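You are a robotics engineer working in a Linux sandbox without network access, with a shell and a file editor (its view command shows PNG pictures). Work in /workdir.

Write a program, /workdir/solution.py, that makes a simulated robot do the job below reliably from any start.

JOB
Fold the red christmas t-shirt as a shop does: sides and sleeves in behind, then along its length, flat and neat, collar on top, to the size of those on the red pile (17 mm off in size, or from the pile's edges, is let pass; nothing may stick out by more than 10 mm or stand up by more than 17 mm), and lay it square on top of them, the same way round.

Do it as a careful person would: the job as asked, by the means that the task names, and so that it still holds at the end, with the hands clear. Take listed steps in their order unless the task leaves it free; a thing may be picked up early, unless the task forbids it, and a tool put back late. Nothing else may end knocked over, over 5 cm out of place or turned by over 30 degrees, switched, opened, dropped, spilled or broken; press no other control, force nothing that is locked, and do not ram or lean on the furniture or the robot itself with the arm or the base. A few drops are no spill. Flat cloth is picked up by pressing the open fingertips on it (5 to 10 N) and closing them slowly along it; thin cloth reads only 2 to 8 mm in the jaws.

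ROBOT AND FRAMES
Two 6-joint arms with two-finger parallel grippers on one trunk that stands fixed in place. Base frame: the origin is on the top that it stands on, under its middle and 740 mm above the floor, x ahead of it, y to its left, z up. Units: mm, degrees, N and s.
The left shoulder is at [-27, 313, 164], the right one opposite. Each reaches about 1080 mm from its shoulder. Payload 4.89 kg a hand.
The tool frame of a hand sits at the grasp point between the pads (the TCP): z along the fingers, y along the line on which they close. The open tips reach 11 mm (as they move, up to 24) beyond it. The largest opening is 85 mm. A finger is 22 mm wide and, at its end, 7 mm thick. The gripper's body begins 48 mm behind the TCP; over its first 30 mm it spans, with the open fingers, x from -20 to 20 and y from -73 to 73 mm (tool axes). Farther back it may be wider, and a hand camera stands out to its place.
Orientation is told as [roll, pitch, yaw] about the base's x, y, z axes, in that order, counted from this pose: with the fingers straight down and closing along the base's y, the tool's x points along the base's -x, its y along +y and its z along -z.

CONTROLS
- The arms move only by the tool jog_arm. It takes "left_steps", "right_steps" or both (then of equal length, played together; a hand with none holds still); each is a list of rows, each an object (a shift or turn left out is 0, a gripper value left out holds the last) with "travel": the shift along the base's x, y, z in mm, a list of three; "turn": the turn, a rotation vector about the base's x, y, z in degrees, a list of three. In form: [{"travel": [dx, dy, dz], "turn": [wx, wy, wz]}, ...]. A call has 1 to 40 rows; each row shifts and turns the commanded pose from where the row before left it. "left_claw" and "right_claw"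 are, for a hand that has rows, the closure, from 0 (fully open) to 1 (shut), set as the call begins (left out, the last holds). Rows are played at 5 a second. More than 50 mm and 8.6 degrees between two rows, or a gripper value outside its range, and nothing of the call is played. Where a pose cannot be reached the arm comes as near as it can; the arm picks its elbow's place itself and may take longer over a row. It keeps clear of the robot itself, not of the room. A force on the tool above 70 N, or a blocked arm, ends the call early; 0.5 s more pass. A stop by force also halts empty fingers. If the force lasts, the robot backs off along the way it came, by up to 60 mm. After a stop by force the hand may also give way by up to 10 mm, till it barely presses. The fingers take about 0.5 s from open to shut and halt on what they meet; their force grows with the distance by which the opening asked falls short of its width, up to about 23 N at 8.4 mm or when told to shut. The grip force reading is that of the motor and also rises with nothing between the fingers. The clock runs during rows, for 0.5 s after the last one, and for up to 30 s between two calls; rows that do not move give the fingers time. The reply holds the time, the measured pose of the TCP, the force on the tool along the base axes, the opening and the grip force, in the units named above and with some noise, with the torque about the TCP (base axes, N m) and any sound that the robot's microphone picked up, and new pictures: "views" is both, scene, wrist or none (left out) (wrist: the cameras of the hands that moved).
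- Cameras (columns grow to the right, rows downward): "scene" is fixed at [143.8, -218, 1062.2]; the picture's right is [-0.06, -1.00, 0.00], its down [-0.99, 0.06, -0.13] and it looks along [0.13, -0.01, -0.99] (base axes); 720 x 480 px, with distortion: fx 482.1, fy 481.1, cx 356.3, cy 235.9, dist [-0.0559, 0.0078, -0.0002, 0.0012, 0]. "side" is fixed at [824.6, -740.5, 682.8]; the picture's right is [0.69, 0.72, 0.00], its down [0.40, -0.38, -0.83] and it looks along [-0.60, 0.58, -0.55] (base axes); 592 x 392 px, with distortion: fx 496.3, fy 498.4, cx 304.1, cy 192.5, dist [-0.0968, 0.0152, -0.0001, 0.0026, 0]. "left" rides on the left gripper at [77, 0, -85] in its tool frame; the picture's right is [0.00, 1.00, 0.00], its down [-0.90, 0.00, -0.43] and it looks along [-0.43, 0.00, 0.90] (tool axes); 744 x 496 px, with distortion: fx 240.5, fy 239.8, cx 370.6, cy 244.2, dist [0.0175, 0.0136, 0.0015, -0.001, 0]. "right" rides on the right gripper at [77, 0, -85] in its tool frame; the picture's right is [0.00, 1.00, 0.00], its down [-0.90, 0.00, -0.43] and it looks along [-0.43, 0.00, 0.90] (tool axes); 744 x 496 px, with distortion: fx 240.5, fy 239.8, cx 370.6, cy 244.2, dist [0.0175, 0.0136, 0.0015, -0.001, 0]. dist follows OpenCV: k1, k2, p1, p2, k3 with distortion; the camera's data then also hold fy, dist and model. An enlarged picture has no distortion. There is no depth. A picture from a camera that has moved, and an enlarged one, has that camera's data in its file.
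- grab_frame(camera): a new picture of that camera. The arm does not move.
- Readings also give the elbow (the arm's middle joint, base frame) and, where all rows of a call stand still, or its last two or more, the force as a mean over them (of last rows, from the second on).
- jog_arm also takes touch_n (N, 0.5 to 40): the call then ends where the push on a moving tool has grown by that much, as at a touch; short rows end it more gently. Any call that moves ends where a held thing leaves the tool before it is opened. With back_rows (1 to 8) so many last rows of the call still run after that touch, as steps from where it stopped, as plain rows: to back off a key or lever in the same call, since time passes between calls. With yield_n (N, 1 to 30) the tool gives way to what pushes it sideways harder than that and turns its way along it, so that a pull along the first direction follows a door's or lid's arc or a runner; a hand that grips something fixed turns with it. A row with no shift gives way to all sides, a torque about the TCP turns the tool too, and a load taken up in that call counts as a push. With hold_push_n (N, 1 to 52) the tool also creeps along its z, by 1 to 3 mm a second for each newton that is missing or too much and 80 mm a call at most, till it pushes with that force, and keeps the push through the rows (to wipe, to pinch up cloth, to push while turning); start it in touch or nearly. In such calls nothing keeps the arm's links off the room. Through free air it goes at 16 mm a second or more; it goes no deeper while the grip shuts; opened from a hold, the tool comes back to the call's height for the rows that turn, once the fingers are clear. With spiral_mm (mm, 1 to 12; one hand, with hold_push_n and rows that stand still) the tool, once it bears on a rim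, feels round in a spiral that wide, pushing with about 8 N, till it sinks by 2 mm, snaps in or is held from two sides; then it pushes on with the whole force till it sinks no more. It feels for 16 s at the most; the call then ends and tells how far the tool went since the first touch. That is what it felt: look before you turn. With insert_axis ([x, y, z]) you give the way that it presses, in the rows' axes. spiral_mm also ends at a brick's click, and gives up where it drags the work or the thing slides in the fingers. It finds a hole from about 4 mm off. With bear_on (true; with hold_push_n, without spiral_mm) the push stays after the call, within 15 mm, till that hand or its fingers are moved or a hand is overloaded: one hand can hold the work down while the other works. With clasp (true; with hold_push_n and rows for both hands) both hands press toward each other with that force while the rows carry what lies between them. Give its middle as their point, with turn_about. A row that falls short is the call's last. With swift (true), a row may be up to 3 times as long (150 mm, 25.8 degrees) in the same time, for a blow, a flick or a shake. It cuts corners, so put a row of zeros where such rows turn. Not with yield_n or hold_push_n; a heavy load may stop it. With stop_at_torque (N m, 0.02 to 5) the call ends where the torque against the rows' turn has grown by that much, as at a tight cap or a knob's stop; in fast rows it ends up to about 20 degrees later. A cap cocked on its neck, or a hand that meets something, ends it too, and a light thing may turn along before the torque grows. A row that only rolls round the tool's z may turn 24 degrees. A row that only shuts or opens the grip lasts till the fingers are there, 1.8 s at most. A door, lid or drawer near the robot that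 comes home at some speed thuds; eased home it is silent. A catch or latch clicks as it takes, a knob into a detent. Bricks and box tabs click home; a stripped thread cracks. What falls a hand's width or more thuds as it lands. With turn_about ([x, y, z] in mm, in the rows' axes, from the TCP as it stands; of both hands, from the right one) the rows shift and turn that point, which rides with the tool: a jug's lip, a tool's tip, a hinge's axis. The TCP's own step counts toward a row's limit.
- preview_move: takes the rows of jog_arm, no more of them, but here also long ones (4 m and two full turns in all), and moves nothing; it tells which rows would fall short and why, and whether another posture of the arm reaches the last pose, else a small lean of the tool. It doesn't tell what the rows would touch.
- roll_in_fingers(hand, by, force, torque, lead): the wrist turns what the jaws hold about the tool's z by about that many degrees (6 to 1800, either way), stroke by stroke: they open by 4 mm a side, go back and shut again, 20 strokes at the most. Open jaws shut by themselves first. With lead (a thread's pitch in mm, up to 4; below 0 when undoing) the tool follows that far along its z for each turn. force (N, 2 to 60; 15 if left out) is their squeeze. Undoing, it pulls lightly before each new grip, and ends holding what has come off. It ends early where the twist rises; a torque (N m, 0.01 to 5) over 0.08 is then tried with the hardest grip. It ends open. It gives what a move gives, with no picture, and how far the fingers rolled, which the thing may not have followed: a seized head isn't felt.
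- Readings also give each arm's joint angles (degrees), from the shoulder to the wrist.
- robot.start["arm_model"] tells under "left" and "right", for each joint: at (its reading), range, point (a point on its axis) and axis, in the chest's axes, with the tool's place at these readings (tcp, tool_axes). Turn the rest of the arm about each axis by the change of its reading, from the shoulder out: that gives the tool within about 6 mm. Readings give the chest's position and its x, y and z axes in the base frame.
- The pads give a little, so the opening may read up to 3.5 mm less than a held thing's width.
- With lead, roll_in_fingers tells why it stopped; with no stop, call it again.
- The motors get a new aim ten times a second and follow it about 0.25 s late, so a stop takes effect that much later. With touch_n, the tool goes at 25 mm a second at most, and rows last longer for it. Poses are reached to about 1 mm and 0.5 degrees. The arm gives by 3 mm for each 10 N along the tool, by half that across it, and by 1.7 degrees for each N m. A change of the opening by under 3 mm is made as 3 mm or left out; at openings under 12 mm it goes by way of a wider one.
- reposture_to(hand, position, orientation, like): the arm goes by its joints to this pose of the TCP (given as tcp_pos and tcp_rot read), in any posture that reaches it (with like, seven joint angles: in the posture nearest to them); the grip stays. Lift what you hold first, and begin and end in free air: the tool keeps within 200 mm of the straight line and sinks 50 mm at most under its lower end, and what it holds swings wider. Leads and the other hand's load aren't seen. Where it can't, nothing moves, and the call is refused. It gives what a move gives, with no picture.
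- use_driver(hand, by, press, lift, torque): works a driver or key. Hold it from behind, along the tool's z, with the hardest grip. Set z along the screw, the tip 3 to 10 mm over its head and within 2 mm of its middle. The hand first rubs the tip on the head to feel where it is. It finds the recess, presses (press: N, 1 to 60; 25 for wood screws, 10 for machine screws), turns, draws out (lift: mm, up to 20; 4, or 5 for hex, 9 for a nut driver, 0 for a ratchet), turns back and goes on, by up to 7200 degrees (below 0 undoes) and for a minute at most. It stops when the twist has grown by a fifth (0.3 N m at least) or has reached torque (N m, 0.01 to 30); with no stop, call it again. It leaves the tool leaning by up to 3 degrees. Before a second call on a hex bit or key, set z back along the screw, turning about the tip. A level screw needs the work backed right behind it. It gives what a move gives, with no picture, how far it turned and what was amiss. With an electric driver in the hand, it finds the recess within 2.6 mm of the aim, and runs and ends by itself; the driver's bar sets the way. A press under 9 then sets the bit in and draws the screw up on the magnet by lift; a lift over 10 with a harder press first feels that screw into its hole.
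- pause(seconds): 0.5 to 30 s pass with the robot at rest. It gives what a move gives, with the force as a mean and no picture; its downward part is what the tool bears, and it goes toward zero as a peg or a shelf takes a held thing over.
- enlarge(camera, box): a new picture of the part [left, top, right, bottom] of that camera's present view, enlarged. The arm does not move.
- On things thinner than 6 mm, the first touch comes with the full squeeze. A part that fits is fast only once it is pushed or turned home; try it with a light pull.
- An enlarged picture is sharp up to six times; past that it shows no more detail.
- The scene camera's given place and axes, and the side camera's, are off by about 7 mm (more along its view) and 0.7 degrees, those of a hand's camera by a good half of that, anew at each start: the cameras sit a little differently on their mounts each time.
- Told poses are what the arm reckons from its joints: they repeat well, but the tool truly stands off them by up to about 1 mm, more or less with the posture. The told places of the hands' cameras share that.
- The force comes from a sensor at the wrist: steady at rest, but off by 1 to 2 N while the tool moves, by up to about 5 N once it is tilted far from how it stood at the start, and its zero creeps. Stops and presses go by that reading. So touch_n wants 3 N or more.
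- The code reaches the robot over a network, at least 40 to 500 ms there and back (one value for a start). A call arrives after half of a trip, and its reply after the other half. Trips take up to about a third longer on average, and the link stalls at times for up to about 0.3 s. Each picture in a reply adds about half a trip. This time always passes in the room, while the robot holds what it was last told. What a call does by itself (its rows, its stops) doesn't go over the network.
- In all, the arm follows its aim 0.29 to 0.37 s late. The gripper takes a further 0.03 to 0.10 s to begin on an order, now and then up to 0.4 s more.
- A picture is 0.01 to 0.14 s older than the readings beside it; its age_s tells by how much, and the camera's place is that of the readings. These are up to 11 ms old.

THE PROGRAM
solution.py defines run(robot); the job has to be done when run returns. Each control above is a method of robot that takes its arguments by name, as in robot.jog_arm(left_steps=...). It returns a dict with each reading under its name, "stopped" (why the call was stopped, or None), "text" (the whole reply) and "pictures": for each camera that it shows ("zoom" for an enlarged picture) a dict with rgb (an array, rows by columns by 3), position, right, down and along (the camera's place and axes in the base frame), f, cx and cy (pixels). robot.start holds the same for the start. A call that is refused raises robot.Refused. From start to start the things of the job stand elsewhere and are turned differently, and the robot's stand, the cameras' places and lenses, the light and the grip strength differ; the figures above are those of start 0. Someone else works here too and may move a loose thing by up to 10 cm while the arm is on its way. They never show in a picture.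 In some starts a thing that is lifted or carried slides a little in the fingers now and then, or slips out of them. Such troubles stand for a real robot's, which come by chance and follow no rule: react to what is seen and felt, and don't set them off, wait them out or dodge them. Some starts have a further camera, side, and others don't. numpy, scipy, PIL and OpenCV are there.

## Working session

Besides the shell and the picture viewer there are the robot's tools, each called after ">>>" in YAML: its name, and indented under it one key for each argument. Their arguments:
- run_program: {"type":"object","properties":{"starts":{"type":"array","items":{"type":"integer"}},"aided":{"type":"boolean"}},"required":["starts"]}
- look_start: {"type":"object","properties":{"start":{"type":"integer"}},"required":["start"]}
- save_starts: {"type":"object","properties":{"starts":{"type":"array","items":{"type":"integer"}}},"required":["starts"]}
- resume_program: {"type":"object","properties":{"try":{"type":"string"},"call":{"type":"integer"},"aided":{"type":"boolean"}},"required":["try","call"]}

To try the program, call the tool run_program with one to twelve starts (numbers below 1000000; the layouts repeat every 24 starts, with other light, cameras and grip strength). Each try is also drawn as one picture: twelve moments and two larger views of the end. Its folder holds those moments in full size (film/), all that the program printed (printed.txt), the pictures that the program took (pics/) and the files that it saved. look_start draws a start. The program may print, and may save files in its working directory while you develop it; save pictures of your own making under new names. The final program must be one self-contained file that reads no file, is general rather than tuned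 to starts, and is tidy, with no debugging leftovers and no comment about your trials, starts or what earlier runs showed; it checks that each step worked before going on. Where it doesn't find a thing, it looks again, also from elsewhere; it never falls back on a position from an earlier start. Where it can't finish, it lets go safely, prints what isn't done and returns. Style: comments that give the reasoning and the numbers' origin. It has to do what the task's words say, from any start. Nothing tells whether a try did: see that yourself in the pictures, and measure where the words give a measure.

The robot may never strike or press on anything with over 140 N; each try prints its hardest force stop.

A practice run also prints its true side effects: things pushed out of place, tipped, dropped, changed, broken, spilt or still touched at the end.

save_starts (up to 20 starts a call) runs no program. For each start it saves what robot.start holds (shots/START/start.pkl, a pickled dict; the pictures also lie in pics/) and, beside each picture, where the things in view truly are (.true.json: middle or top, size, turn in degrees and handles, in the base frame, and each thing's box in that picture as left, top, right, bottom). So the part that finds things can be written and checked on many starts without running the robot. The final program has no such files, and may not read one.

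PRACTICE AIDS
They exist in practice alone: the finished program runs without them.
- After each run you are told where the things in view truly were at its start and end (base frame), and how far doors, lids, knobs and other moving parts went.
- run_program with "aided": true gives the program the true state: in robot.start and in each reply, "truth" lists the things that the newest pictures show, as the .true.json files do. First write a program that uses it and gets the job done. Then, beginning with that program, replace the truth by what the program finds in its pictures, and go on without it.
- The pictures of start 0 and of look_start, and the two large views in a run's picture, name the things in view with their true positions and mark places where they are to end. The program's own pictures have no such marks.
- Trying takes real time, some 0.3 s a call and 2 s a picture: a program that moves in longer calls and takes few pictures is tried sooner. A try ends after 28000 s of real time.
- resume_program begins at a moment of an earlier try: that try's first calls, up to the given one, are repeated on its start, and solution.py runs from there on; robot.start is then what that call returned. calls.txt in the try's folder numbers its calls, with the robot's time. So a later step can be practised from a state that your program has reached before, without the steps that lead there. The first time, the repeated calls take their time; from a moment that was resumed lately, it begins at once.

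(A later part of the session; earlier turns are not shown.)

```bash
cd /workdir; cat src/a_head.py src/c_move.py
```

```text
import contextlib
import itertools
from collections import namedtuple

import cv2
import numpy as np
from scipy import ndimage, optimize, spatial
from scipy.spatial.transform import Rotation

HANDS = ("left", "right")
UP = np.array([0.0, 0.0, 1.0])


class Trouble(Exception):
    """A step did not work; the caller looks again and decides anew."""


def unit(v):
    v = np.asarray(v, float)
    return v / (np.linalg.norm(v, axis=-1, keepdims=True) + 1e-9)


def heading(degrees):
    return np.stack([np.cos(np.radians(degrees)), np.sin(np.radians(degrees))], -1)


def angle(v):
    return np.degrees(np.arctan2(v[..., 1], v[..., 0]))


def wrap(degrees):
    return (degrees + 180) % 360 - 180


def across(v):
    """v turned a quarter turn anticlockwise."""
    return np.stack([-v[..., 1], v[..., 0]], -1)


def length(v):
    return np.linalg.norm(v, axis=-1)

# ---------------------------------------------------------------------------
# Moving the arms
# ---------------------------------------------------------------------------

OPEN = 85.0                     # the largest opening
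CLEAR = 90.0                    # fingertips this high pass over any heap of one shirt
Choice = namedtuple("Choice", "cost way hands gap")


def parked(hand, yaw=0.0):
    """Out of the way: ahead of the arm's own base and above all cloth."""
    return at((380, 1.1 * BASES[hand, 1]), 260, yaw, give=IDLE)


class Arms:
    """Both arms, with the poses and openings that were last asked of them."""

    def __init__(self, robot):
        self.robot, self.reply = robot, robot.start
        self.poses, self.gaps, self.holding, self.walls = np.zeros((2, 6)), [OPEN, OPEN], [], []
        self.read_back()

    def reading(self, hand, name):
        return np.asarray(self.reply[HANDS[hand] + "_" + name], float)

    def read_back(self):
        """Take the measured poses for the commanded ones."""
        for hand in (0, 1):
            turn = Rotation.from_euler("xyz", self.reading(hand, "tcp_rot"), degrees=True)
            back = turn.apply(UP)
            lean = unit(back[:2]) * np.degrees(np.arccos(min(back[2], 1)))
            yaw = (Rotation.from_rotvec([*across(lean), 0], degrees=True).inv() * turn).as_rotvec(degrees=True)[2]
            yaw = self.poses[hand, 3] + wrap(yaw - self.poses[hand, 3])
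            self.poses[hand] = np.r_[self.reading(hand, "tcp_pos") - TIP * back, yaw, lean]

    def here(self, hand, shift=(0, 0, 0), give=HOLDING):
        return np.r_[self.poses[hand] + np.r_[shift, 0, 0, 0], give]

    def rows(self, poses, step, turn_step):
        """Both hands' rows from here through pairs of poses."""
        rows, frames = [[], []], [tcp_frame(p) for p in self.poses]
        for start, end in zip([self.poses] + list(poses), poses):
            change = end - start
            turn = np.abs(change[:, 3]) + length(change[:, 4:])
            count = int(np.ceil(max((length(change[:, :3]) + 0.45 * turn).max() / step, turn.max() / turn_step) - 0.01))
            for k in range(1, count + 1):
                for hand in (0, 1):
                    place, rot = tcp_frame(start[hand] + change[hand] * k / count)
                    rows[hand].append({"travel": (place - frames[hand][0]).tolist(),
                                       "turn": (rot * frames[hand][1].inv()).as_rotvec(degrees=True).tolist()})
                    frames[hand] = place, rot
        return rows

    def in_reach(self, poses):
        """Whether the robot's own check passes the way too."""
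        for coarse in (1, 1.5, 2, 3, 5):
            left, right = self.rows(poses, 45 * coarse, 10 * coarse)
            if len(left) <= 40:
                break
        text = self.robot.preview_move(left_steps=left, right_steps=right)["text"] if left else ""
        if "fall short" in text: log("    preview", text[:250])  # DEV
        return "fall short" not in text

    def plan(self, tracks):
        """A free way from here through {hand: waypoints}, and its cost. A hand
        without a track steps aside if it is empty and in the way."""
        count = len(next(iter(tracks.values())))
        way = []
        for hand in (0, 1):
            aside = HOLDING if hand in self.holding or self.poses[hand, 2] < CLEAR - 5 else (150, 150, 0, 90, 30, 30)
            way.append([self.here(hand, give=np.zeros(6))]
                       + list(tracks.get(hand, [self.here(hand, give=aside)] * count)))
        # The balls are only a likeness: where the robot objects, more room is left.
        for margin in (14, 26, 40):
            poses, cost, room = make_room(np.stack(way, 1), self.gaps, self.walls, margin)
            if room < 0:
                break
            if self.in_reach(poses[1:]):
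                return poses[1:], cost
        raise Trouble("there is no free way")

    def play(self, poses, step=45, gaps=(), rest=0, **options):
        """Go through pairs of poses, by at most `step` mm a row, with new
        openings {hand: gap}; then stand still for `rest` rows."""
        for hand in gaps:
            self.gaps[hand] = gaps[hand]
        rows = [some + [{}] * max(rest, not some) for some in self.rows(poses, step, 8)]
        self.poses = poses[-1].copy()
        for k in range(0, len(rows[0]), 40):
            for hand, name in enumerate(HANDS):
                options.update({name + "_steps": rows[hand][k:k + 40], name + "_claw": 1 - self.gaps[hand] / OPEN})
            self.reply = self.robot.jog_arm(**options)
            trace_reply(self)  # DEV
            if self.reply["stopped"] or "out of reach" in self.reply["text"]:
                aim = self.poses.copy()
                self.read_back()
                if "touch_n" in options and self.reply["stopped"]:
                    return
                # Falling short on the way does no harm if the hands got there in the end.
                if self.reply["stopped"] or k + 40 < len(rows[0]) or np.abs(self.poses - aim).max() > 4:
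                    raise Trouble("a move ended early: %s" % (self.reply["stopped"] or "out of reach"))

    def move(self, tracks, **options):
        self.play(self.plan(tracks)[0], **options)

    def shift(self, shifts, **options):
        """Short straight moves: {hand: [dx, dy, dz]}."""
        self.move({hand: [self.here(hand, shift)] for hand, shift in shifts.items()}, **options)

    def way_to(self, goals):
        """Poses by which empty hands go up, over and through {hand: waypoints};
        where that way is barred, they go higher or by their parking places."""
        rise = {h: self.here(h, (0, 0, max(0, CLEAR - self.poses[h, 2])), ALOFT) for h in goals}
        tries = []
        for detour in (0, 1, 2):
            tracks = {}
            for h, goal in goals.items():
                via = [np.r_[rise[h][:6] + (goal[0] - rise[h])[:6] * t, PASSING] for t in (1 / 3, 2 / 3)]
                for point in via:
                    point[2], point[8] = max(point[2], CLEAR + 20) + 120 * (detour == 1), 0
                    if detour == 2:
                        point[:3] = parked(h)[:3]
                tracks[h] = [rise[h], *via, *goal]
            try:
                tries.append(self.plan(tracks))
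            except Trouble:
                continue
            if tries[-1][1] < 20:
                break
        if not tries:
            raise Trouble("there is no free way")
        return min(tries, key=lambda found: found[1])[0]

    def choose(self, way, gap, orders=None):
        """Share out the tracks of a way [n, 1 or 2, 12] among the hands. The
        jaws close alike at yaws half a turn apart, so those are tried too.
        Gives the least strained Choice, its way bent to be free."""
        way, choices = np.array(way), []
        for order in orders or ([(0, 1), (1, 0)] if way.shape[1] == 2 else [(0,), (1,)]):
            turned = []
            for k, hand in enumerate(order):
                options = [way[:, k] + np.eye(12)[3] * 180 * n for n in range(-3, 4)]
                turned.append([t for t in options if arm_shape(hand, t[:, :6], gap)[1][:, 2].min() > -70])
            for tracks in itertools.product(*turned):
                pairs = np.array([[self.here(h) if h in self.holding else parked(h) for h in (0, 1)]] * len(way))
                pairs[:, order] = np.stack(tracks, 1)
                pairs[..., :6], cost, room = make_room(pairs, [gap, gap], self.walls)
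                if room >= 5:
                    cost += sum(abs(pairs[0, h, 3] - self.poses[h, 3]) for h in order) / 200
                    choices.append(Choice(cost, pairs, list(order), gap))
        if not choices:
            raise Trouble("the hands can't reach there")
        best = min(choices, key=lambda choice: choice.cost)
        log("choice", best.cost, best.hands, len(choices))  # DEV
        return best

    def press(self, choice, surface=0.0):
        """Press the fingertips on the cloth at the choice's first waypoints."""
        first, hands, gap = choice.way[0], choice.hands, choice.gap
        goals = {h: [np.r_[first[h, :2], CLEAR, first[h, 3:6], ALOFT], first[h]] for h in hands}
        for other in {0, 1} - set(hands) - set(self.holding):
            goals[other] = [first[other]] * 2
        for hand in hands:
            self.gaps[hand] = gap
        *over, last = self.way_to(goals)

        def down_to(z):
            target = last.copy()
            for h in hands:
                # A leaning fingertip (22 mm wide) touches with its corner, and
                # open fingers are shorter than shut ones by about gap^2 / 900.
                sideways, lengthways = np.abs(heading(last[h, 3] + np.array([0, 90])) @ np.radians(last[h, 4:]))
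                target[h, 2] = z + surface + 11 * sideways + (gap / 2 + 5) * lengthways - gap ** 2 / 900
            return target

        self.play([*over, down_to(30), down_to(8), down_to(0)])
        for _ in range(4):
            # The arm gives 0.3 mm a newton; 5 to 10 N are wanted.
            missing = np.array([7 - self.reading(h, "wrist_force")[2] for h in hands])
            if np.abs(missing).max() < 3.5:
                return
            target = self.poses.copy()
            target[hands, 2] -= 0.3 * missing
            self.play([target])

    def pinch(self, choice, surface=0.0):
        self.press(choice, surface)
        target = self.poses.copy()
        target[choice.hands, 2] += choice.gap ** 2 / 900
        self.holding += choice.hands
        self.play([target], gaps={h: 0.0 for h in choice.hands}, rest=1)
        self.check_hold()

    def check_hold(self):
        # Empty jaws read 0; two layers of this cloth read 1.5 mm or more.
        if any(self.reading(h, "finger_gap") < 0.5 for h in self.holding):
            raise Trouble("a hand holds no cloth")

    def follow(self, way, **options):
        """Carry the cloth through pairs of waypoints."""
        self.move(dict(enumerate(zip(*way))), **options)
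        self.check_hold()

    def stretch(self, most):
        """Draw the hands apart till the cloth is taut. Gives their distance."""
        apart = self.poses[0, :2] - self.poses[1, :2]
        shift = np.r_[unit(apart) * (most - length(apart)) / 2, 0]
        self.shift({0: shift, 1: -shift}, step=8, touch_n=3)
        self.read_back()
        self.check_hold()
        log("span", length(self.poses[0, :2] - self.poses[1, :2]))  # DEV
        return length(self.poses[0, :2] - self.poses[1, :2])

    def release(self, wipe=(0, 0), gap=30.0):
        """Open a little, and rise clear. The edge that was held stands between
        the jaws; a low stroke of the hands by `wipe` lays it down first."""
        hands, self.holding = self.holding, []
        if hands:
            self.play([self.poses], gaps={h: gap for h in hands})
            self.move({h: [self.here(h, (*wipe, 0)), self.here(h, (*wipe, 50), ALOFT)] for h in hands}, step=14)
```

```bash
cd /workdir; cat src/f_spread.py src/e_table.py
```

```text
# ---------------------------------------------------------------------------
# Spreading the shirt: flat, face down, its hem towards the pile's side
# ---------------------------------------------------------------------------

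SIDES = np.array([[-1, 1], [1, 1]])


def both(places, z, yaws, lean=(0, 0), give=HOLDING):
    """Waypoints for two hands."""
    return np.array([at(place, height, yaw, lean, give)
                     for place, height, yaw in zip(places, np.broadcast_to(z, 2), np.broadcast_to(yaws, 2))])


def spanning(middle, direction, span):
    """Two places `span` apart, the second in that direction (degrees) from the first."""
    return middle + np.outer((-0.5, 0.5), span * heading(direction))


def closing(direction):
    """The yaw at which the jaws close along a direction."""
    return angle(direction) + 90


class Spreader:
    """A heap is opened in steps. Held up by a tip, its lowest point is another
    corner; laid out between those two, it shows further corners; and laid out
    by the corners of its hem, it comes to lie flat."""

    def __init__(self, table):
        self.table, self.arms = table, table.arms
        self.layouts, self.tries = self.find_layouts(), 0
        self.forget()

    def forget(self):
        # For each end just let go: where it lies, and where it would lie if taut.
        # Between the ends and the robot the cloth is bunched up, till `flat_from`.
        self.ends, self.flat_from = [], -np.inf

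    def spread(self, place):
        self.forget()
        for _ in range(P["lays"]):
            sight = self.table.shirt(place)
            sight.fit((self.flat_from, self.table.end))
            if self.is_ready(sight):
                return sight
            hem, sleeves = self.corners(sight, HEM_CORNER), self.corners(sight, SLEEVE_TIP)
            tips = self.tips(sight)
            log("spread", sight.agreement(slice(None)), [c is not None for c in hem + sleeves], sight.print_shows())  # DEV
            self.forget()
            if all(hem):
                place = self.lay_by_hem(sight, hem)
            elif all(sleeves):
                place = self.lay_by_sleeves(sleeves)
            else:
                place = self.lay_by_tail(tips)
        raise Trouble("the shirt does not come to lie flat")

    def is_ready(self, sight):
        table, frame = self.table, sight.frame
        on_table = frame(*PATTERN.T)[:, 0] < table.end - 12
        trunk = on_table & ((PATTERN[:, 1] < 220) | (np.abs(PATTERN[:, 0]) < 105))
        log("ready?", sight.agreement(trunk), frame.origin, float(angle(frame.axis)), sight.print_shows())  # DEV
        return (sight.agreement(trunk) > 0.75 and not sight.print_shows() and frame.axis[1] * table.side > 0.9
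                and length(frame.origin - self.layouts[1].origin) < 70 and self.can_fold(frame, 80))

    def corners(self, sight, corner):
        """The tips at the pattern's two corners of a kind. A corner counts if
        it lies flat, or if it is one that a hand has just let go."""
        tips, share = [], sight.agreement(slice(None))
        for local in SIDES * corner:
            place, tip = sight.frame(*local), sight.corner(local)
            if share < 0.22 or place[0] < self.flat_from:
                tip = None
            if tip is None and share > 0.55 and place[0] > self.table.end - 15:
                tip = place, unit(sight.middle - place)         # it hangs over the edge
            for end, taut in self.ends if tip is None and share >= 0.22 else ():
                if abs(taut[1] - place[1]) < 60 and -50 < taut[0] - place[0] < 180:
                    tip = sight.farthest(unit(end - sight.middle), end, 60)
            tips.append(tip)
        return tips

    def tips(self, sight):
        """Tips to hang the shirt from, the most promising first."""
        tips = [tip for tip in sight.tips() if tip[0][0] < self.table.end - 15]
        if self.flat_from > 0:
            # What hung lowest between the hands is a corner that neither held.
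            apex = sight.farthest(np.array([1.0, 0]), sight.middle, 400)
            flat = [sight.corner(local) for local in SIDES * HEM_CORNER if sight.frame(*local)[0] > self.flat_from]
            return [tip for tip in flat + [apex] if tip and tip[0][0] < self.table.end - 15][:1] + tips

        # From the collar both hem corners hang equally low and would be caught
        # together; of a heap's two ends, the blunter is less likely the collar.
        def bluntness(tip):
            return (filled(sight.outline) & (length(MAP - tip[0]) < 45)).sum()

        tips = sorted(tips[:2], key=bluntness, reverse=True) + tips[2:4]
        self.tries += 1     # after a try that led nowhere, another tip comes first
        return [tips[k] for k in np.roll(np.arange(len(tips)), 1 - self.tries)]

    def lay_by_tail(self, tips):
        """Hang the shirt from one tip, trail it over the table, and take its tail too."""
        table, arms = self.table, self.arms
        holder, outwards = int(table.side < 0), table.place(0, 1)
        x, out = min(380, table.end - 100, table.wall - 180), table.border + 120
        for tip, inward in tips:
            try:
                choice = arms.choose([[at(tip + 12 * inward, z, closing(inward), give=give)]
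                                      for z, give in ((0, PINCHING), (130, ALOFT))], 40, [(holder,)])
                log("tip", tip, inward)  # DEV
                arms.pinch(choice, 2)
                break
            except Trouble:
                if arms.holding:
                    raise
        else:
            raise Trouble("no tip of the shirt is in reach")
        yaw = 90 if arms.poses[holder, 3] > 0 else -90
        # The shirt's longest diagonal is 525 mm. The tail is dragged a little,
        # so that corners which hang at different lengths come apart.
        arms.move({holder: [arms.here(holder, (0, 0, 130), ALOFT)] + [
            at(table.place(x, out + far), z, yaw, give=ALOFT)
            for far, z in ((0, 540), (20, 490), (120, 400), (250, 320), (380, 260))]})
        arms.check_hold()
        tail = table.sight(table.look(table.place(x - 30, out + 40), 280, 1 - holder))
        if tail: snap("tail", tail.view, 3, table.place(x, out + 100), 200)  # DEV
        tail = tail and tail.farthest(-outwards, table.place(x, out + 80), 240)
        if not tail:
            raise Trouble("the shirt's tail is not to be seen")
        tip, inward = tail
        log("tail", tip, inward)  # DEV
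        arms.pinch(arms.choose([[at(tip + P["tbite"] * inward, 0, closing(inward), give=PINCHING)]], P["tgap"], [(1 - holder,)]))
        span = length(arms.poses[0, :3] - arms.poses[1, :3]) - 15
        places = spanning(self.hanging_place(), -90, span)
        yaws = np.floor(arms.poses[:, 3] / 180) * 180 + 90
        arms.follow([[arms.here(h, (0, 0, 100 * (h != holder)), ALOFT) for h in (0, 1)],
                     both(places, 380, yaws, give=ALOFT)])
        # Only a diagonal is this long; the other sleeve then hangs 312 mm below it.
        span = arms.stretch(540)
        return self.lay_towards_robot(span, 312 if span > 480 else 270)

    def lay_by_sleeves(self, sleeves):
        tips, inward = (np.array(v) for v in zip(*sleeves))
        grasps = tips + 12 * inward
        grasps[:, 0] = np.minimum(grasps[:, 0], self.table.end - 22)
        middle, direction, span = grasps.mean(0), angle(grasps[1] - grasps[0]), length(grasps[1] - grasps[0]) - 30
        turn = (-direction) % 180 - 90
        yaws = closing(inward)
        last_yaws = np.floor((yaws + turn) / 180) * 180 + 90
        way = [both(grasps, 0, yaws, give=PINCHING), both(spanning(middle, direction, span), 150, yaws, give=ALOFT)]
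        way += [both(spanning(middle + t * (self.hanging_place() - middle), direction + t * turn, span),
                     380, yaws + t * (last_yaws - yaws), give=ALOFT) for t in (0.5, 1)]
        choice = self.arms.choose(way, 36, [(0, 1) if grasps[0, 1] > grasps[1, 1] else (1, 0)])
        self.arms.pinch(choice)
        self.arms.follow(choice.way[1:])
        return self.lay_towards_robot(self.arms.stretch(540), SLEEVE_TIP[1] + 8)

    def hanging_place(self):
        return self.table.place(min(400, self.table.wall - 130), self.table.border + 215)

    def lay_towards_robot(self, span, depth):
        """Draw the shirt, which hangs `depth` below the hands, over the table
        so that its lower edge lies flat."""
        table, arms = self.table, self.arms
        out, yaws, span = table.border + 215, arms.poses[:, 3], span - 12
        far, last_span = min(table.end - 35, table.wall - 110, 510), min(span - 50, 330)
        # The outer hand has to keep 205 mm from the base of its arm.
        beside = max(BASES[0, 1] - (out + last_span / 2), 0)
        near = max(BASES[0, 0] + np.sqrt(max(205 ** 2 - beside ** 2, 0)), 185) + 15
        # Trailing cloth sags so that each mm of height costs about 0.68 mm of
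        # its length. The hands stop pulling where its edge has come to `far`.
        last_z = np.clip((depth - (far - near)) / 0.68, 45, 260)
        way = [both(spanning(table.place(x, out), -90, apart), z, yaws, give=ALOFT)
               for x, z, apart in ((far + 30, 370, span), (far + 30, 310, span),
                                   ((far + near) / 2, (310 + last_z) / 2, span - 10),
                                   (near, last_z, min(span - 30, 380)), (near - 15, 22, last_span))]
        arms.follow(way)
        self.ends = list(zip(way[-1][:, :2], spanning(table.place(near - 15, out), -90, span + 40)))
        self.flat_from = near + 10
        log("laid", float(near), float(far), float(last_z))  # DEV
        arms.release(gap=25)
        return table.place((far + near) / 2 - 30, out)

    def can_fold(self, frame, strain):
        """Whether the hands reach the near side of a shirt that lies there."""
        near, u = -np.sign(frame.right[0]), np.array([HEM_CORNER[0] - 10, 215])
        way = side_way(frame, pulled(frame, near, SIDE_ROWS, np.full(2, 21)), near, u, self.table.pile.size[0] / 2)
        try:
            return self.arms.choose(way, SIDE_GAP).cost < strain
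        except Trouble:
            return False

    def find_layouts(self):
        """Where the shirt shall lie, its hem beside the pile: first with both
        hem corners on the table, then as much farther out as folding needs."""
        table = self.table
        out, layouts = max(table.border + 28, -110), []
        for x in np.arange(min(table.end - 178, table.wall - 280, 330), min(table.wall - 230, 390), 15):
            # The collar touches down far enough out to pass the nearest arm's shoulder.
            layouts.append(Frame(table.place(x, out), table.place(min(x + P["tilt"], 410, table.wall - 195) - x, 455)))
            if self.can_fold(layouts[-1], 35):
                break
        log("layouts", layouts[0].origin, layouts[-1].origin, layouts[-1].axis)  # DEV
        return layouts[0], layouts[-1]

    def lay_by_hem(self, sight, hem):
        table, arms, frame = self.table, self.arms, sight.frame
        grasps = np.array([tip for tip, _ in hem]) + 10 * frame.axis + np.outer((13, -13), frame.right)
        grasps[:, 0] = np.minimum(grasps[:, 0], table.end - 20)
        middle, direction = grasps.mean(0), angle(grasps[1] - grasps[0])
        span = min(length(grasps[1] - grasps[0]), 2 * HEM_CORNER[0] - 26)
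        flat = sight.agreement(slice(None)) > 0.55
        goal, axis = self.layouts[int(flat)].origin, self.layouts[int(flat)].axis
        # The collar touches down 470 mm from the hem's place and is then drawn a little.
        top, yaw = goal + 490 * axis, closing(frame.axis)
        lifted = middle + 100 * frame.axis

        def rising(turn):
            return [both(grasps, 0, yaw, give=PINCHING),
                    both(spanning(middle + 50 * frame.axis, direction, span - 20), 150, yaw, give=ALOFT)] + [
                both(spanning(lifted + t * (top - lifted), direction + share * turn, span - 20), z, yaw + share * turn, give=ALOFT)
                for t, share, z in ((0.1, 0.25, 400), (0.3, 0.6, 450), (0.65, 0.9, 450))]

        def laying(direction, span, yaws):
            # The hem's edge ends 25 mm beyond the fingertips.
            return [both(spanning(goal + (25 + far) * axis, direction, span), z, yaws, -lean * P["lean"] * axis, give)
                    for far, z, lean, give in ((465, 440, 1, ALOFT), (465, 395, 1, ALOFT), (340, 340, 1, ALOFT),
                                               (170, 190, 0.8, ALOFT), (50, 50, 0.5, ALOFT), (0, 8, 0.3, HOLDING))]

        # Drawn with its trunk trailing as it now lies, the shirt keeps its upper
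        # face up; after half a turn more it shows the other. If the face is not
        # known, the easier way is taken.
        keep = wrap(angle(axis) - angle(frame.axis))
        worth = 0 if not flat else 1000 if sight.print_shows() else -1000
        choices = []
        for turn, bonus in ((keep, -worth), (keep - 180, worth), (keep + 180, worth)):
            # The arm on the working side ends at the nearer corner, or the arms would cross.
            order = (0, 1) if (heading(direction + turn)[0] > 0) == (table.side > 0) else (1, 0)
            try:
                if abs(turn) < (215 if flat else 150):
                    choice = arms.choose(rising(turn) + laying(direction + turn, span, yaw + turn), 30, [order])
                    choices.append((choice.cost - bonus, turn, choice))
            except Trouble:
                continue
        if not choices:
            raise Trouble("the hem is out of reach")
        _, turn, choice = min(choices, key=lambda c: c[0])
        log("hem", float(keep), float(turn), worth, choice.hands, goal, axis)  # DEV

        def spanned(way, span):
            way = way.copy()
            way[..., :2] = way[..., :2].mean(1, keepdims=True) + unit(way[..., :2] - way[:, ::-1, :2]) * span / 2
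            return way

        arms.pinch(choice)
        arms.follow([*choice.way[1:5], *spanned(choice.way[5:6], span - 20)])
        span = arms.stretch(2 * HEM_CORNER[0]) - 8
        arms.follow(spanned(choice.way[6:], span), step=35)
        self.ends = [(place, place) for place in arms.poses[:, :2].copy()]
        arms.release(-P["hemwipe"] * axis, 25)
        return goal + 210 * axis
CLOTH_Z = 3.0                   # the height of a flat shirt's outline


class Sight:
    """The shirt in one picture: its outline, and which points of it are true
    edges rather than the end of what shows."""

    def __init__(self, view, red, outline, seen):
        self.view, self.red, self.outline, self.seen = view, red, outline, seen
        self.middle = MAP[filled(outline)].mean(0)
        self.frame = self.off = None

    def fit(self, flat_x, expected=None):
        self.frame, self.off = fit_pattern(self.outline, self.seen, flat_x, expected)
        snap_sight(self)  # DEV

    def agreement(self, part):
        """The share of a part of the pattern that the outline follows."""
        return (self.off[part] < 9).mean()

    def print_shows(self):
        """Whether the outline encloses much that is not red."""
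        inside = ndimage.binary_erosion(filled(self.outline), iterations=5)
        return (inside & ~self.red).sum() * CELL ** 2 > 2500

    def tip(self, k):
        """Outline point k as a tip: its place and the way into the cloth."""
        near = self.outline[(k + np.arange(-12, 13)) % len(self.outline)]
        return self.outline[k], unit(near.mean(0) - self.outline[k])

    def farthest(self, direction, near, reach):
        """The outline's tip in a direction, within reach of a place; or None."""
        close = length(self.outline - near) < reach
        if close.any():
            return self.tip(np.argmax(np.where(close, self.outline @ direction, -np.inf)))
        return None

    def corner(self, local):
        """The outline's tip at a corner of the pattern, if that corner lies flat."""
        place, near = self.frame(*local), length(PATTERN - local) < 50
        tip = self.farthest(self.frame(*unit(local - (0, 200))) - self.frame.origin, place, 50)
        if tip is None:
            return None
        # A pleat may have shifted the corner; it then still has the pattern's shape.
        off = spatial.cKDTree(self.outline[self.seen]).query(self.frame(*PATTERN[near].T) + tip[0] - place)[0]
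        return tip if self.agreement(near) > 0.6 or (off < 8).mean() > 0.85 else None

    def tips(self):
        """The outline's tips, those that stand out most first."""
        chord = (np.roll(self.outline, 10, 0) + np.roll(self.outline, -10, 0)) / 2
        score = length(self.outline - self.middle) + 2 * ((self.outline - chord) * outward(self.outline)).sum(1)
        score = np.where(ndimage.minimum_filter1d(self.seen, 5, mode="wrap"), score, 0)
        peaks = np.flatnonzero((score == ndimage.maximum_filter1d(score, 21, mode="wrap")) & (score > 0))
        return [self.tip(k) for k in peaks[np.argsort(-score[peaks])]]


class Table:
    """The table's far end, the pile and the shirt, as the hand cameras show them."""

    def __init__(self, arms):
        self.arms, self.mounts = arms, np.zeros((2, 6))
        self.fence(520.0)           # room for a first look; the far side may be a wall
        views = [self.look(np.array([260.0, 110 * s]), 380, hand, 90 * s) for hand, s in ((0, 1), (1, -1))]
        self.find_end(views)
        self.top = 40.0             # a first guess at the pile's height
        self.search_pile(views)
        self.calibrate()
        self.measure_pile()

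    def fence(self, wall):
        # A wall behind the robot is out of the cameras' sight; it can be no
        # nearer than the pole of the scene camera, which leans back to x = -205.
        self.wall = wall
        self.arms.walls = [(np.array([1.0, 0, 0]), wall - 8), (np.array([-1.0, 0, 0]), 205.0)]

    def look(self, place, z, hand=None, yaw=0.0):
        """A picture of a place, with the fingertips at height z. A lean of 15
        degrees and this lead put the place in the middle of what the fingers
        leave free."""
        arms = self.arms
        hand = int(place[1] < 0) if hand is None else hand
        tips = np.minimum(place + heading(yaw) * (63 + 0.14 * z), (self.wall - 130, np.inf))
        goals = {hand: at(tips, z, yaw, 15 * heading(yaw), VIEWING)}
        if 1 - hand not in arms.holding:
            goals[1 - hand] = parked(1 - hand, np.clip(arms.poses[1 - hand, 3], -100, 100))
        arms.gaps[hand] = OPEN
        arms.play(arms.way_to({h: [goal] for h, goal in goals.items()}), rest=1)
        arms.read_back()
        picture = arms.robot.grab_frame(camera=HANDS[hand])["pictures"][HANDS[hand]]
        balls = np.concatenate([arm_shape(h, arms.poses[h], arms.gaps[h])[0] for h in (0, 1)] + [STAND_BALLS])
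        # The radii hold a safety margin of about a fifth that hides nothing.
        return View(picture, self.mounts[hand], balls, 0.8 * np.r_[BALL_RADIUS, BALL_RADIUS, STAND_RADIUS])

    def find_end(self, views):
        """The table ends where the colour steps most along x: at the dark foot
        of a wall, or at an edge beyond which the bluish floor shows."""
        part = (MAP[:, 0, 0] > 330)[:, None], np.abs(MAP[0, :, 1]) < 330
        part = np.ix_(np.flatnonzero(part[0]), np.flatnonzero(part[1])[::6])
        places, steps = MAP[part], []
        for view in views:
            rgb = view.map(0)[part]
            bare = view.shows(places.reshape(-1, 2), 0).reshape(places.shape[:2])
            bare = ndimage.binary_erosion(bare & (redness(rgb) < RED) & (rgb.min(-1) > 40), np.ones((9, 1)))
            step = ndimage.gaussian_filter1d(np.log(rgb + 5), 2, axis=0, order=1)
            steps.append(np.ma.masked_array(step, np.dstack([~bare] * 3)))
        steps = np.ma.concatenate(steps, 1)
        profile = np.ma.median(steps, axis=1).filled(0) * (steps.count(1) > 10)
        k = np.argmax(length(profile))
        red, _, blue = profile[max(k - 10, 0):k + 10].sum(0)
        self.end = places[k, 0, 0]
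        # Blue gains about 18 % on red over an edge, and nothing on a wall.
        self.fence(2000.0 if blue - red > 0.08 else self.end - 8)
        log("end", self.end, float(blue - red))  # DEV

    def search_pile(self, views):
        """Find the pile in these pictures, or else in pictures from elsewhere."""
        places = [np.array([x, y]) for x in (180.0, 380.0) for y in (250.0, -250.0)]
        while True:
            found = [f for f in (find_pile(view, self.top) for view in views) if f and f[0] > 0.55]
            if found:
                _, self.tree, self.pile = max(found, key=lambda f: f[0])
                return
            if not places:
                raise Trouble("the pile is not to be seen")
            views = [self.look(places.pop(0), 380)]

    def calibrate(self):
        """Both cameras look at the pile's tree from several sides. That gives
        the errors of their mounts, and the pile's height."""
        # Seen from the table's middle, the tree is not behind the nearer arm's shoulder.
        sights, place = [], np.array([max(self.tree[0], 240), self.tree[1] - 80 * np.sign(self.tree[1])])
        for hand, (yaw, z) in itertools.product((0, 1), ((90, 320), (0, 220), (-90, 320))):
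            try:
                view = self.look(place - (60 * (yaw == 0), 0), z, hand, yaw * (1, -1)[hand])
            except Trouble:
                continue
            sights += [(hand, view.picture, np.array(view.pixels(tree, self.top)))
                       for tree in view.trees(self.top) if length(tree - self.tree) < 30
                       and view.shows(tree + 32 * heading(np.arange(0.0, 360, 45)), self.top).all()]

        def misfit(x):
            # The mounts err by about 4 mm and 0.4 degrees; a tree is found to 0.5 px.
            mounts = x[3:].reshape(2, 6)
            errors = [(View(picture, mounts[hand]).pixels(x[:2], x[2]) - pixel) / 0.5 for hand, picture, pixel in sights]
            return np.concatenate(errors + [(x[:3] - start[:3]) / 30, (mounts / [3, 3, 3, 0.3, 0.3, 0.3]).ravel()])

        start = np.r_[self.tree, self.top, np.zeros(12)]
        best = optimize.least_squares(misfit, start, loss="soft_l1", f_scale=2).x
        self.tree, self.top, self.mounts = best[:2], best[2], best[3:].reshape(2, 6)
        log("calib", len(sights), best, misfit(best)[:2 * len(sights)] / 2)  # DEV

    def measure_pile(self):
        """The pile's top, from straight above, where its sides don't show."""
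        for _ in range(3):
            view = self.look(self.pile.origin + (10, 0), 300)
            found = find_pile(view, self.top)
            if not found or found[0] < 0.55:
                self.search_pile([])
                continue
            moved = length(found[2].origin - self.pile.origin)
            _, self.tree, self.pile = found
            patch = outlines(view.red(self.top) & filled(self.pile.corners(14)), 0)[0]
            if moved < 40 and view.shows(patch, self.top).mean() > 0.9:
                self.pile = Box(patch, self.pile.axis)
                break
        # The shirt is folded on the other side of the table, beyond `border`.
        self.side = -np.sign(self.pile.origin[1])
        self.border = (self.side * self.pile.corners()[:, 1]).max()
        log("pile", self.pile.origin, float(angle(self.pile.axis)) - 90, self.pile.size, self.top, self.tree, self.pile.local(self.tree))  # DEV
        snap("pile", view, self.top, self.pile.origin, 160, [self.pile.corners()])  # DEV

    def place(self, x, out):
        """The place at x, `out` mm to the working side."""
        return np.array([x, self.side * out], float)

    def sight(self, view, z=CLOTH_Z):
        """The largest red patch beside the pile, or None."""
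        corners = self.pile.corners(8)
        corners = np.r_[view.onto(corners, self.top, z), view.onto(self.pile.corners(14), 0, z)]
        pile = filled(cv2.convexHull(np.float32(corners))[:, 0])
        red = view.red(z)
        loops = outlines(red & ~pile, 3000)
        if not loops:
            return None
        outline = loops[0]
        beside = outline + 7 * outward(outline)
        column, row = np.clip(cells(beside), 0, np.array(red.shape[::-1]) - 1).T
        seen = view.shows(beside, z) & ~pile[row, column] & (outline[:, 0] < self.end - 3)
        return Sight(view, red, outline, seen)

    def shirt(self, place, z=380, name="shirt"):
        """Look at the shirt; again if it is elsewhere or partly out of sight."""
        elsewhere = [self.place(x, out) for x, out in ((280, 250), (280, -50), (280, -330), (80, 200))]
        for _ in range(6):
            sight = self.sight(self.look(place, z))
            if sight is None:
                if not elsewhere:
                    break
                place, z = elsewhere.pop(0), 380
            elif sight.seen.all() or length(sight.middle - place) < 70:
                sight.name = name  # DEV
                return sight
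            else:
                place = sight.middle
        raise Trouble("the shirt is not to be seen")
```

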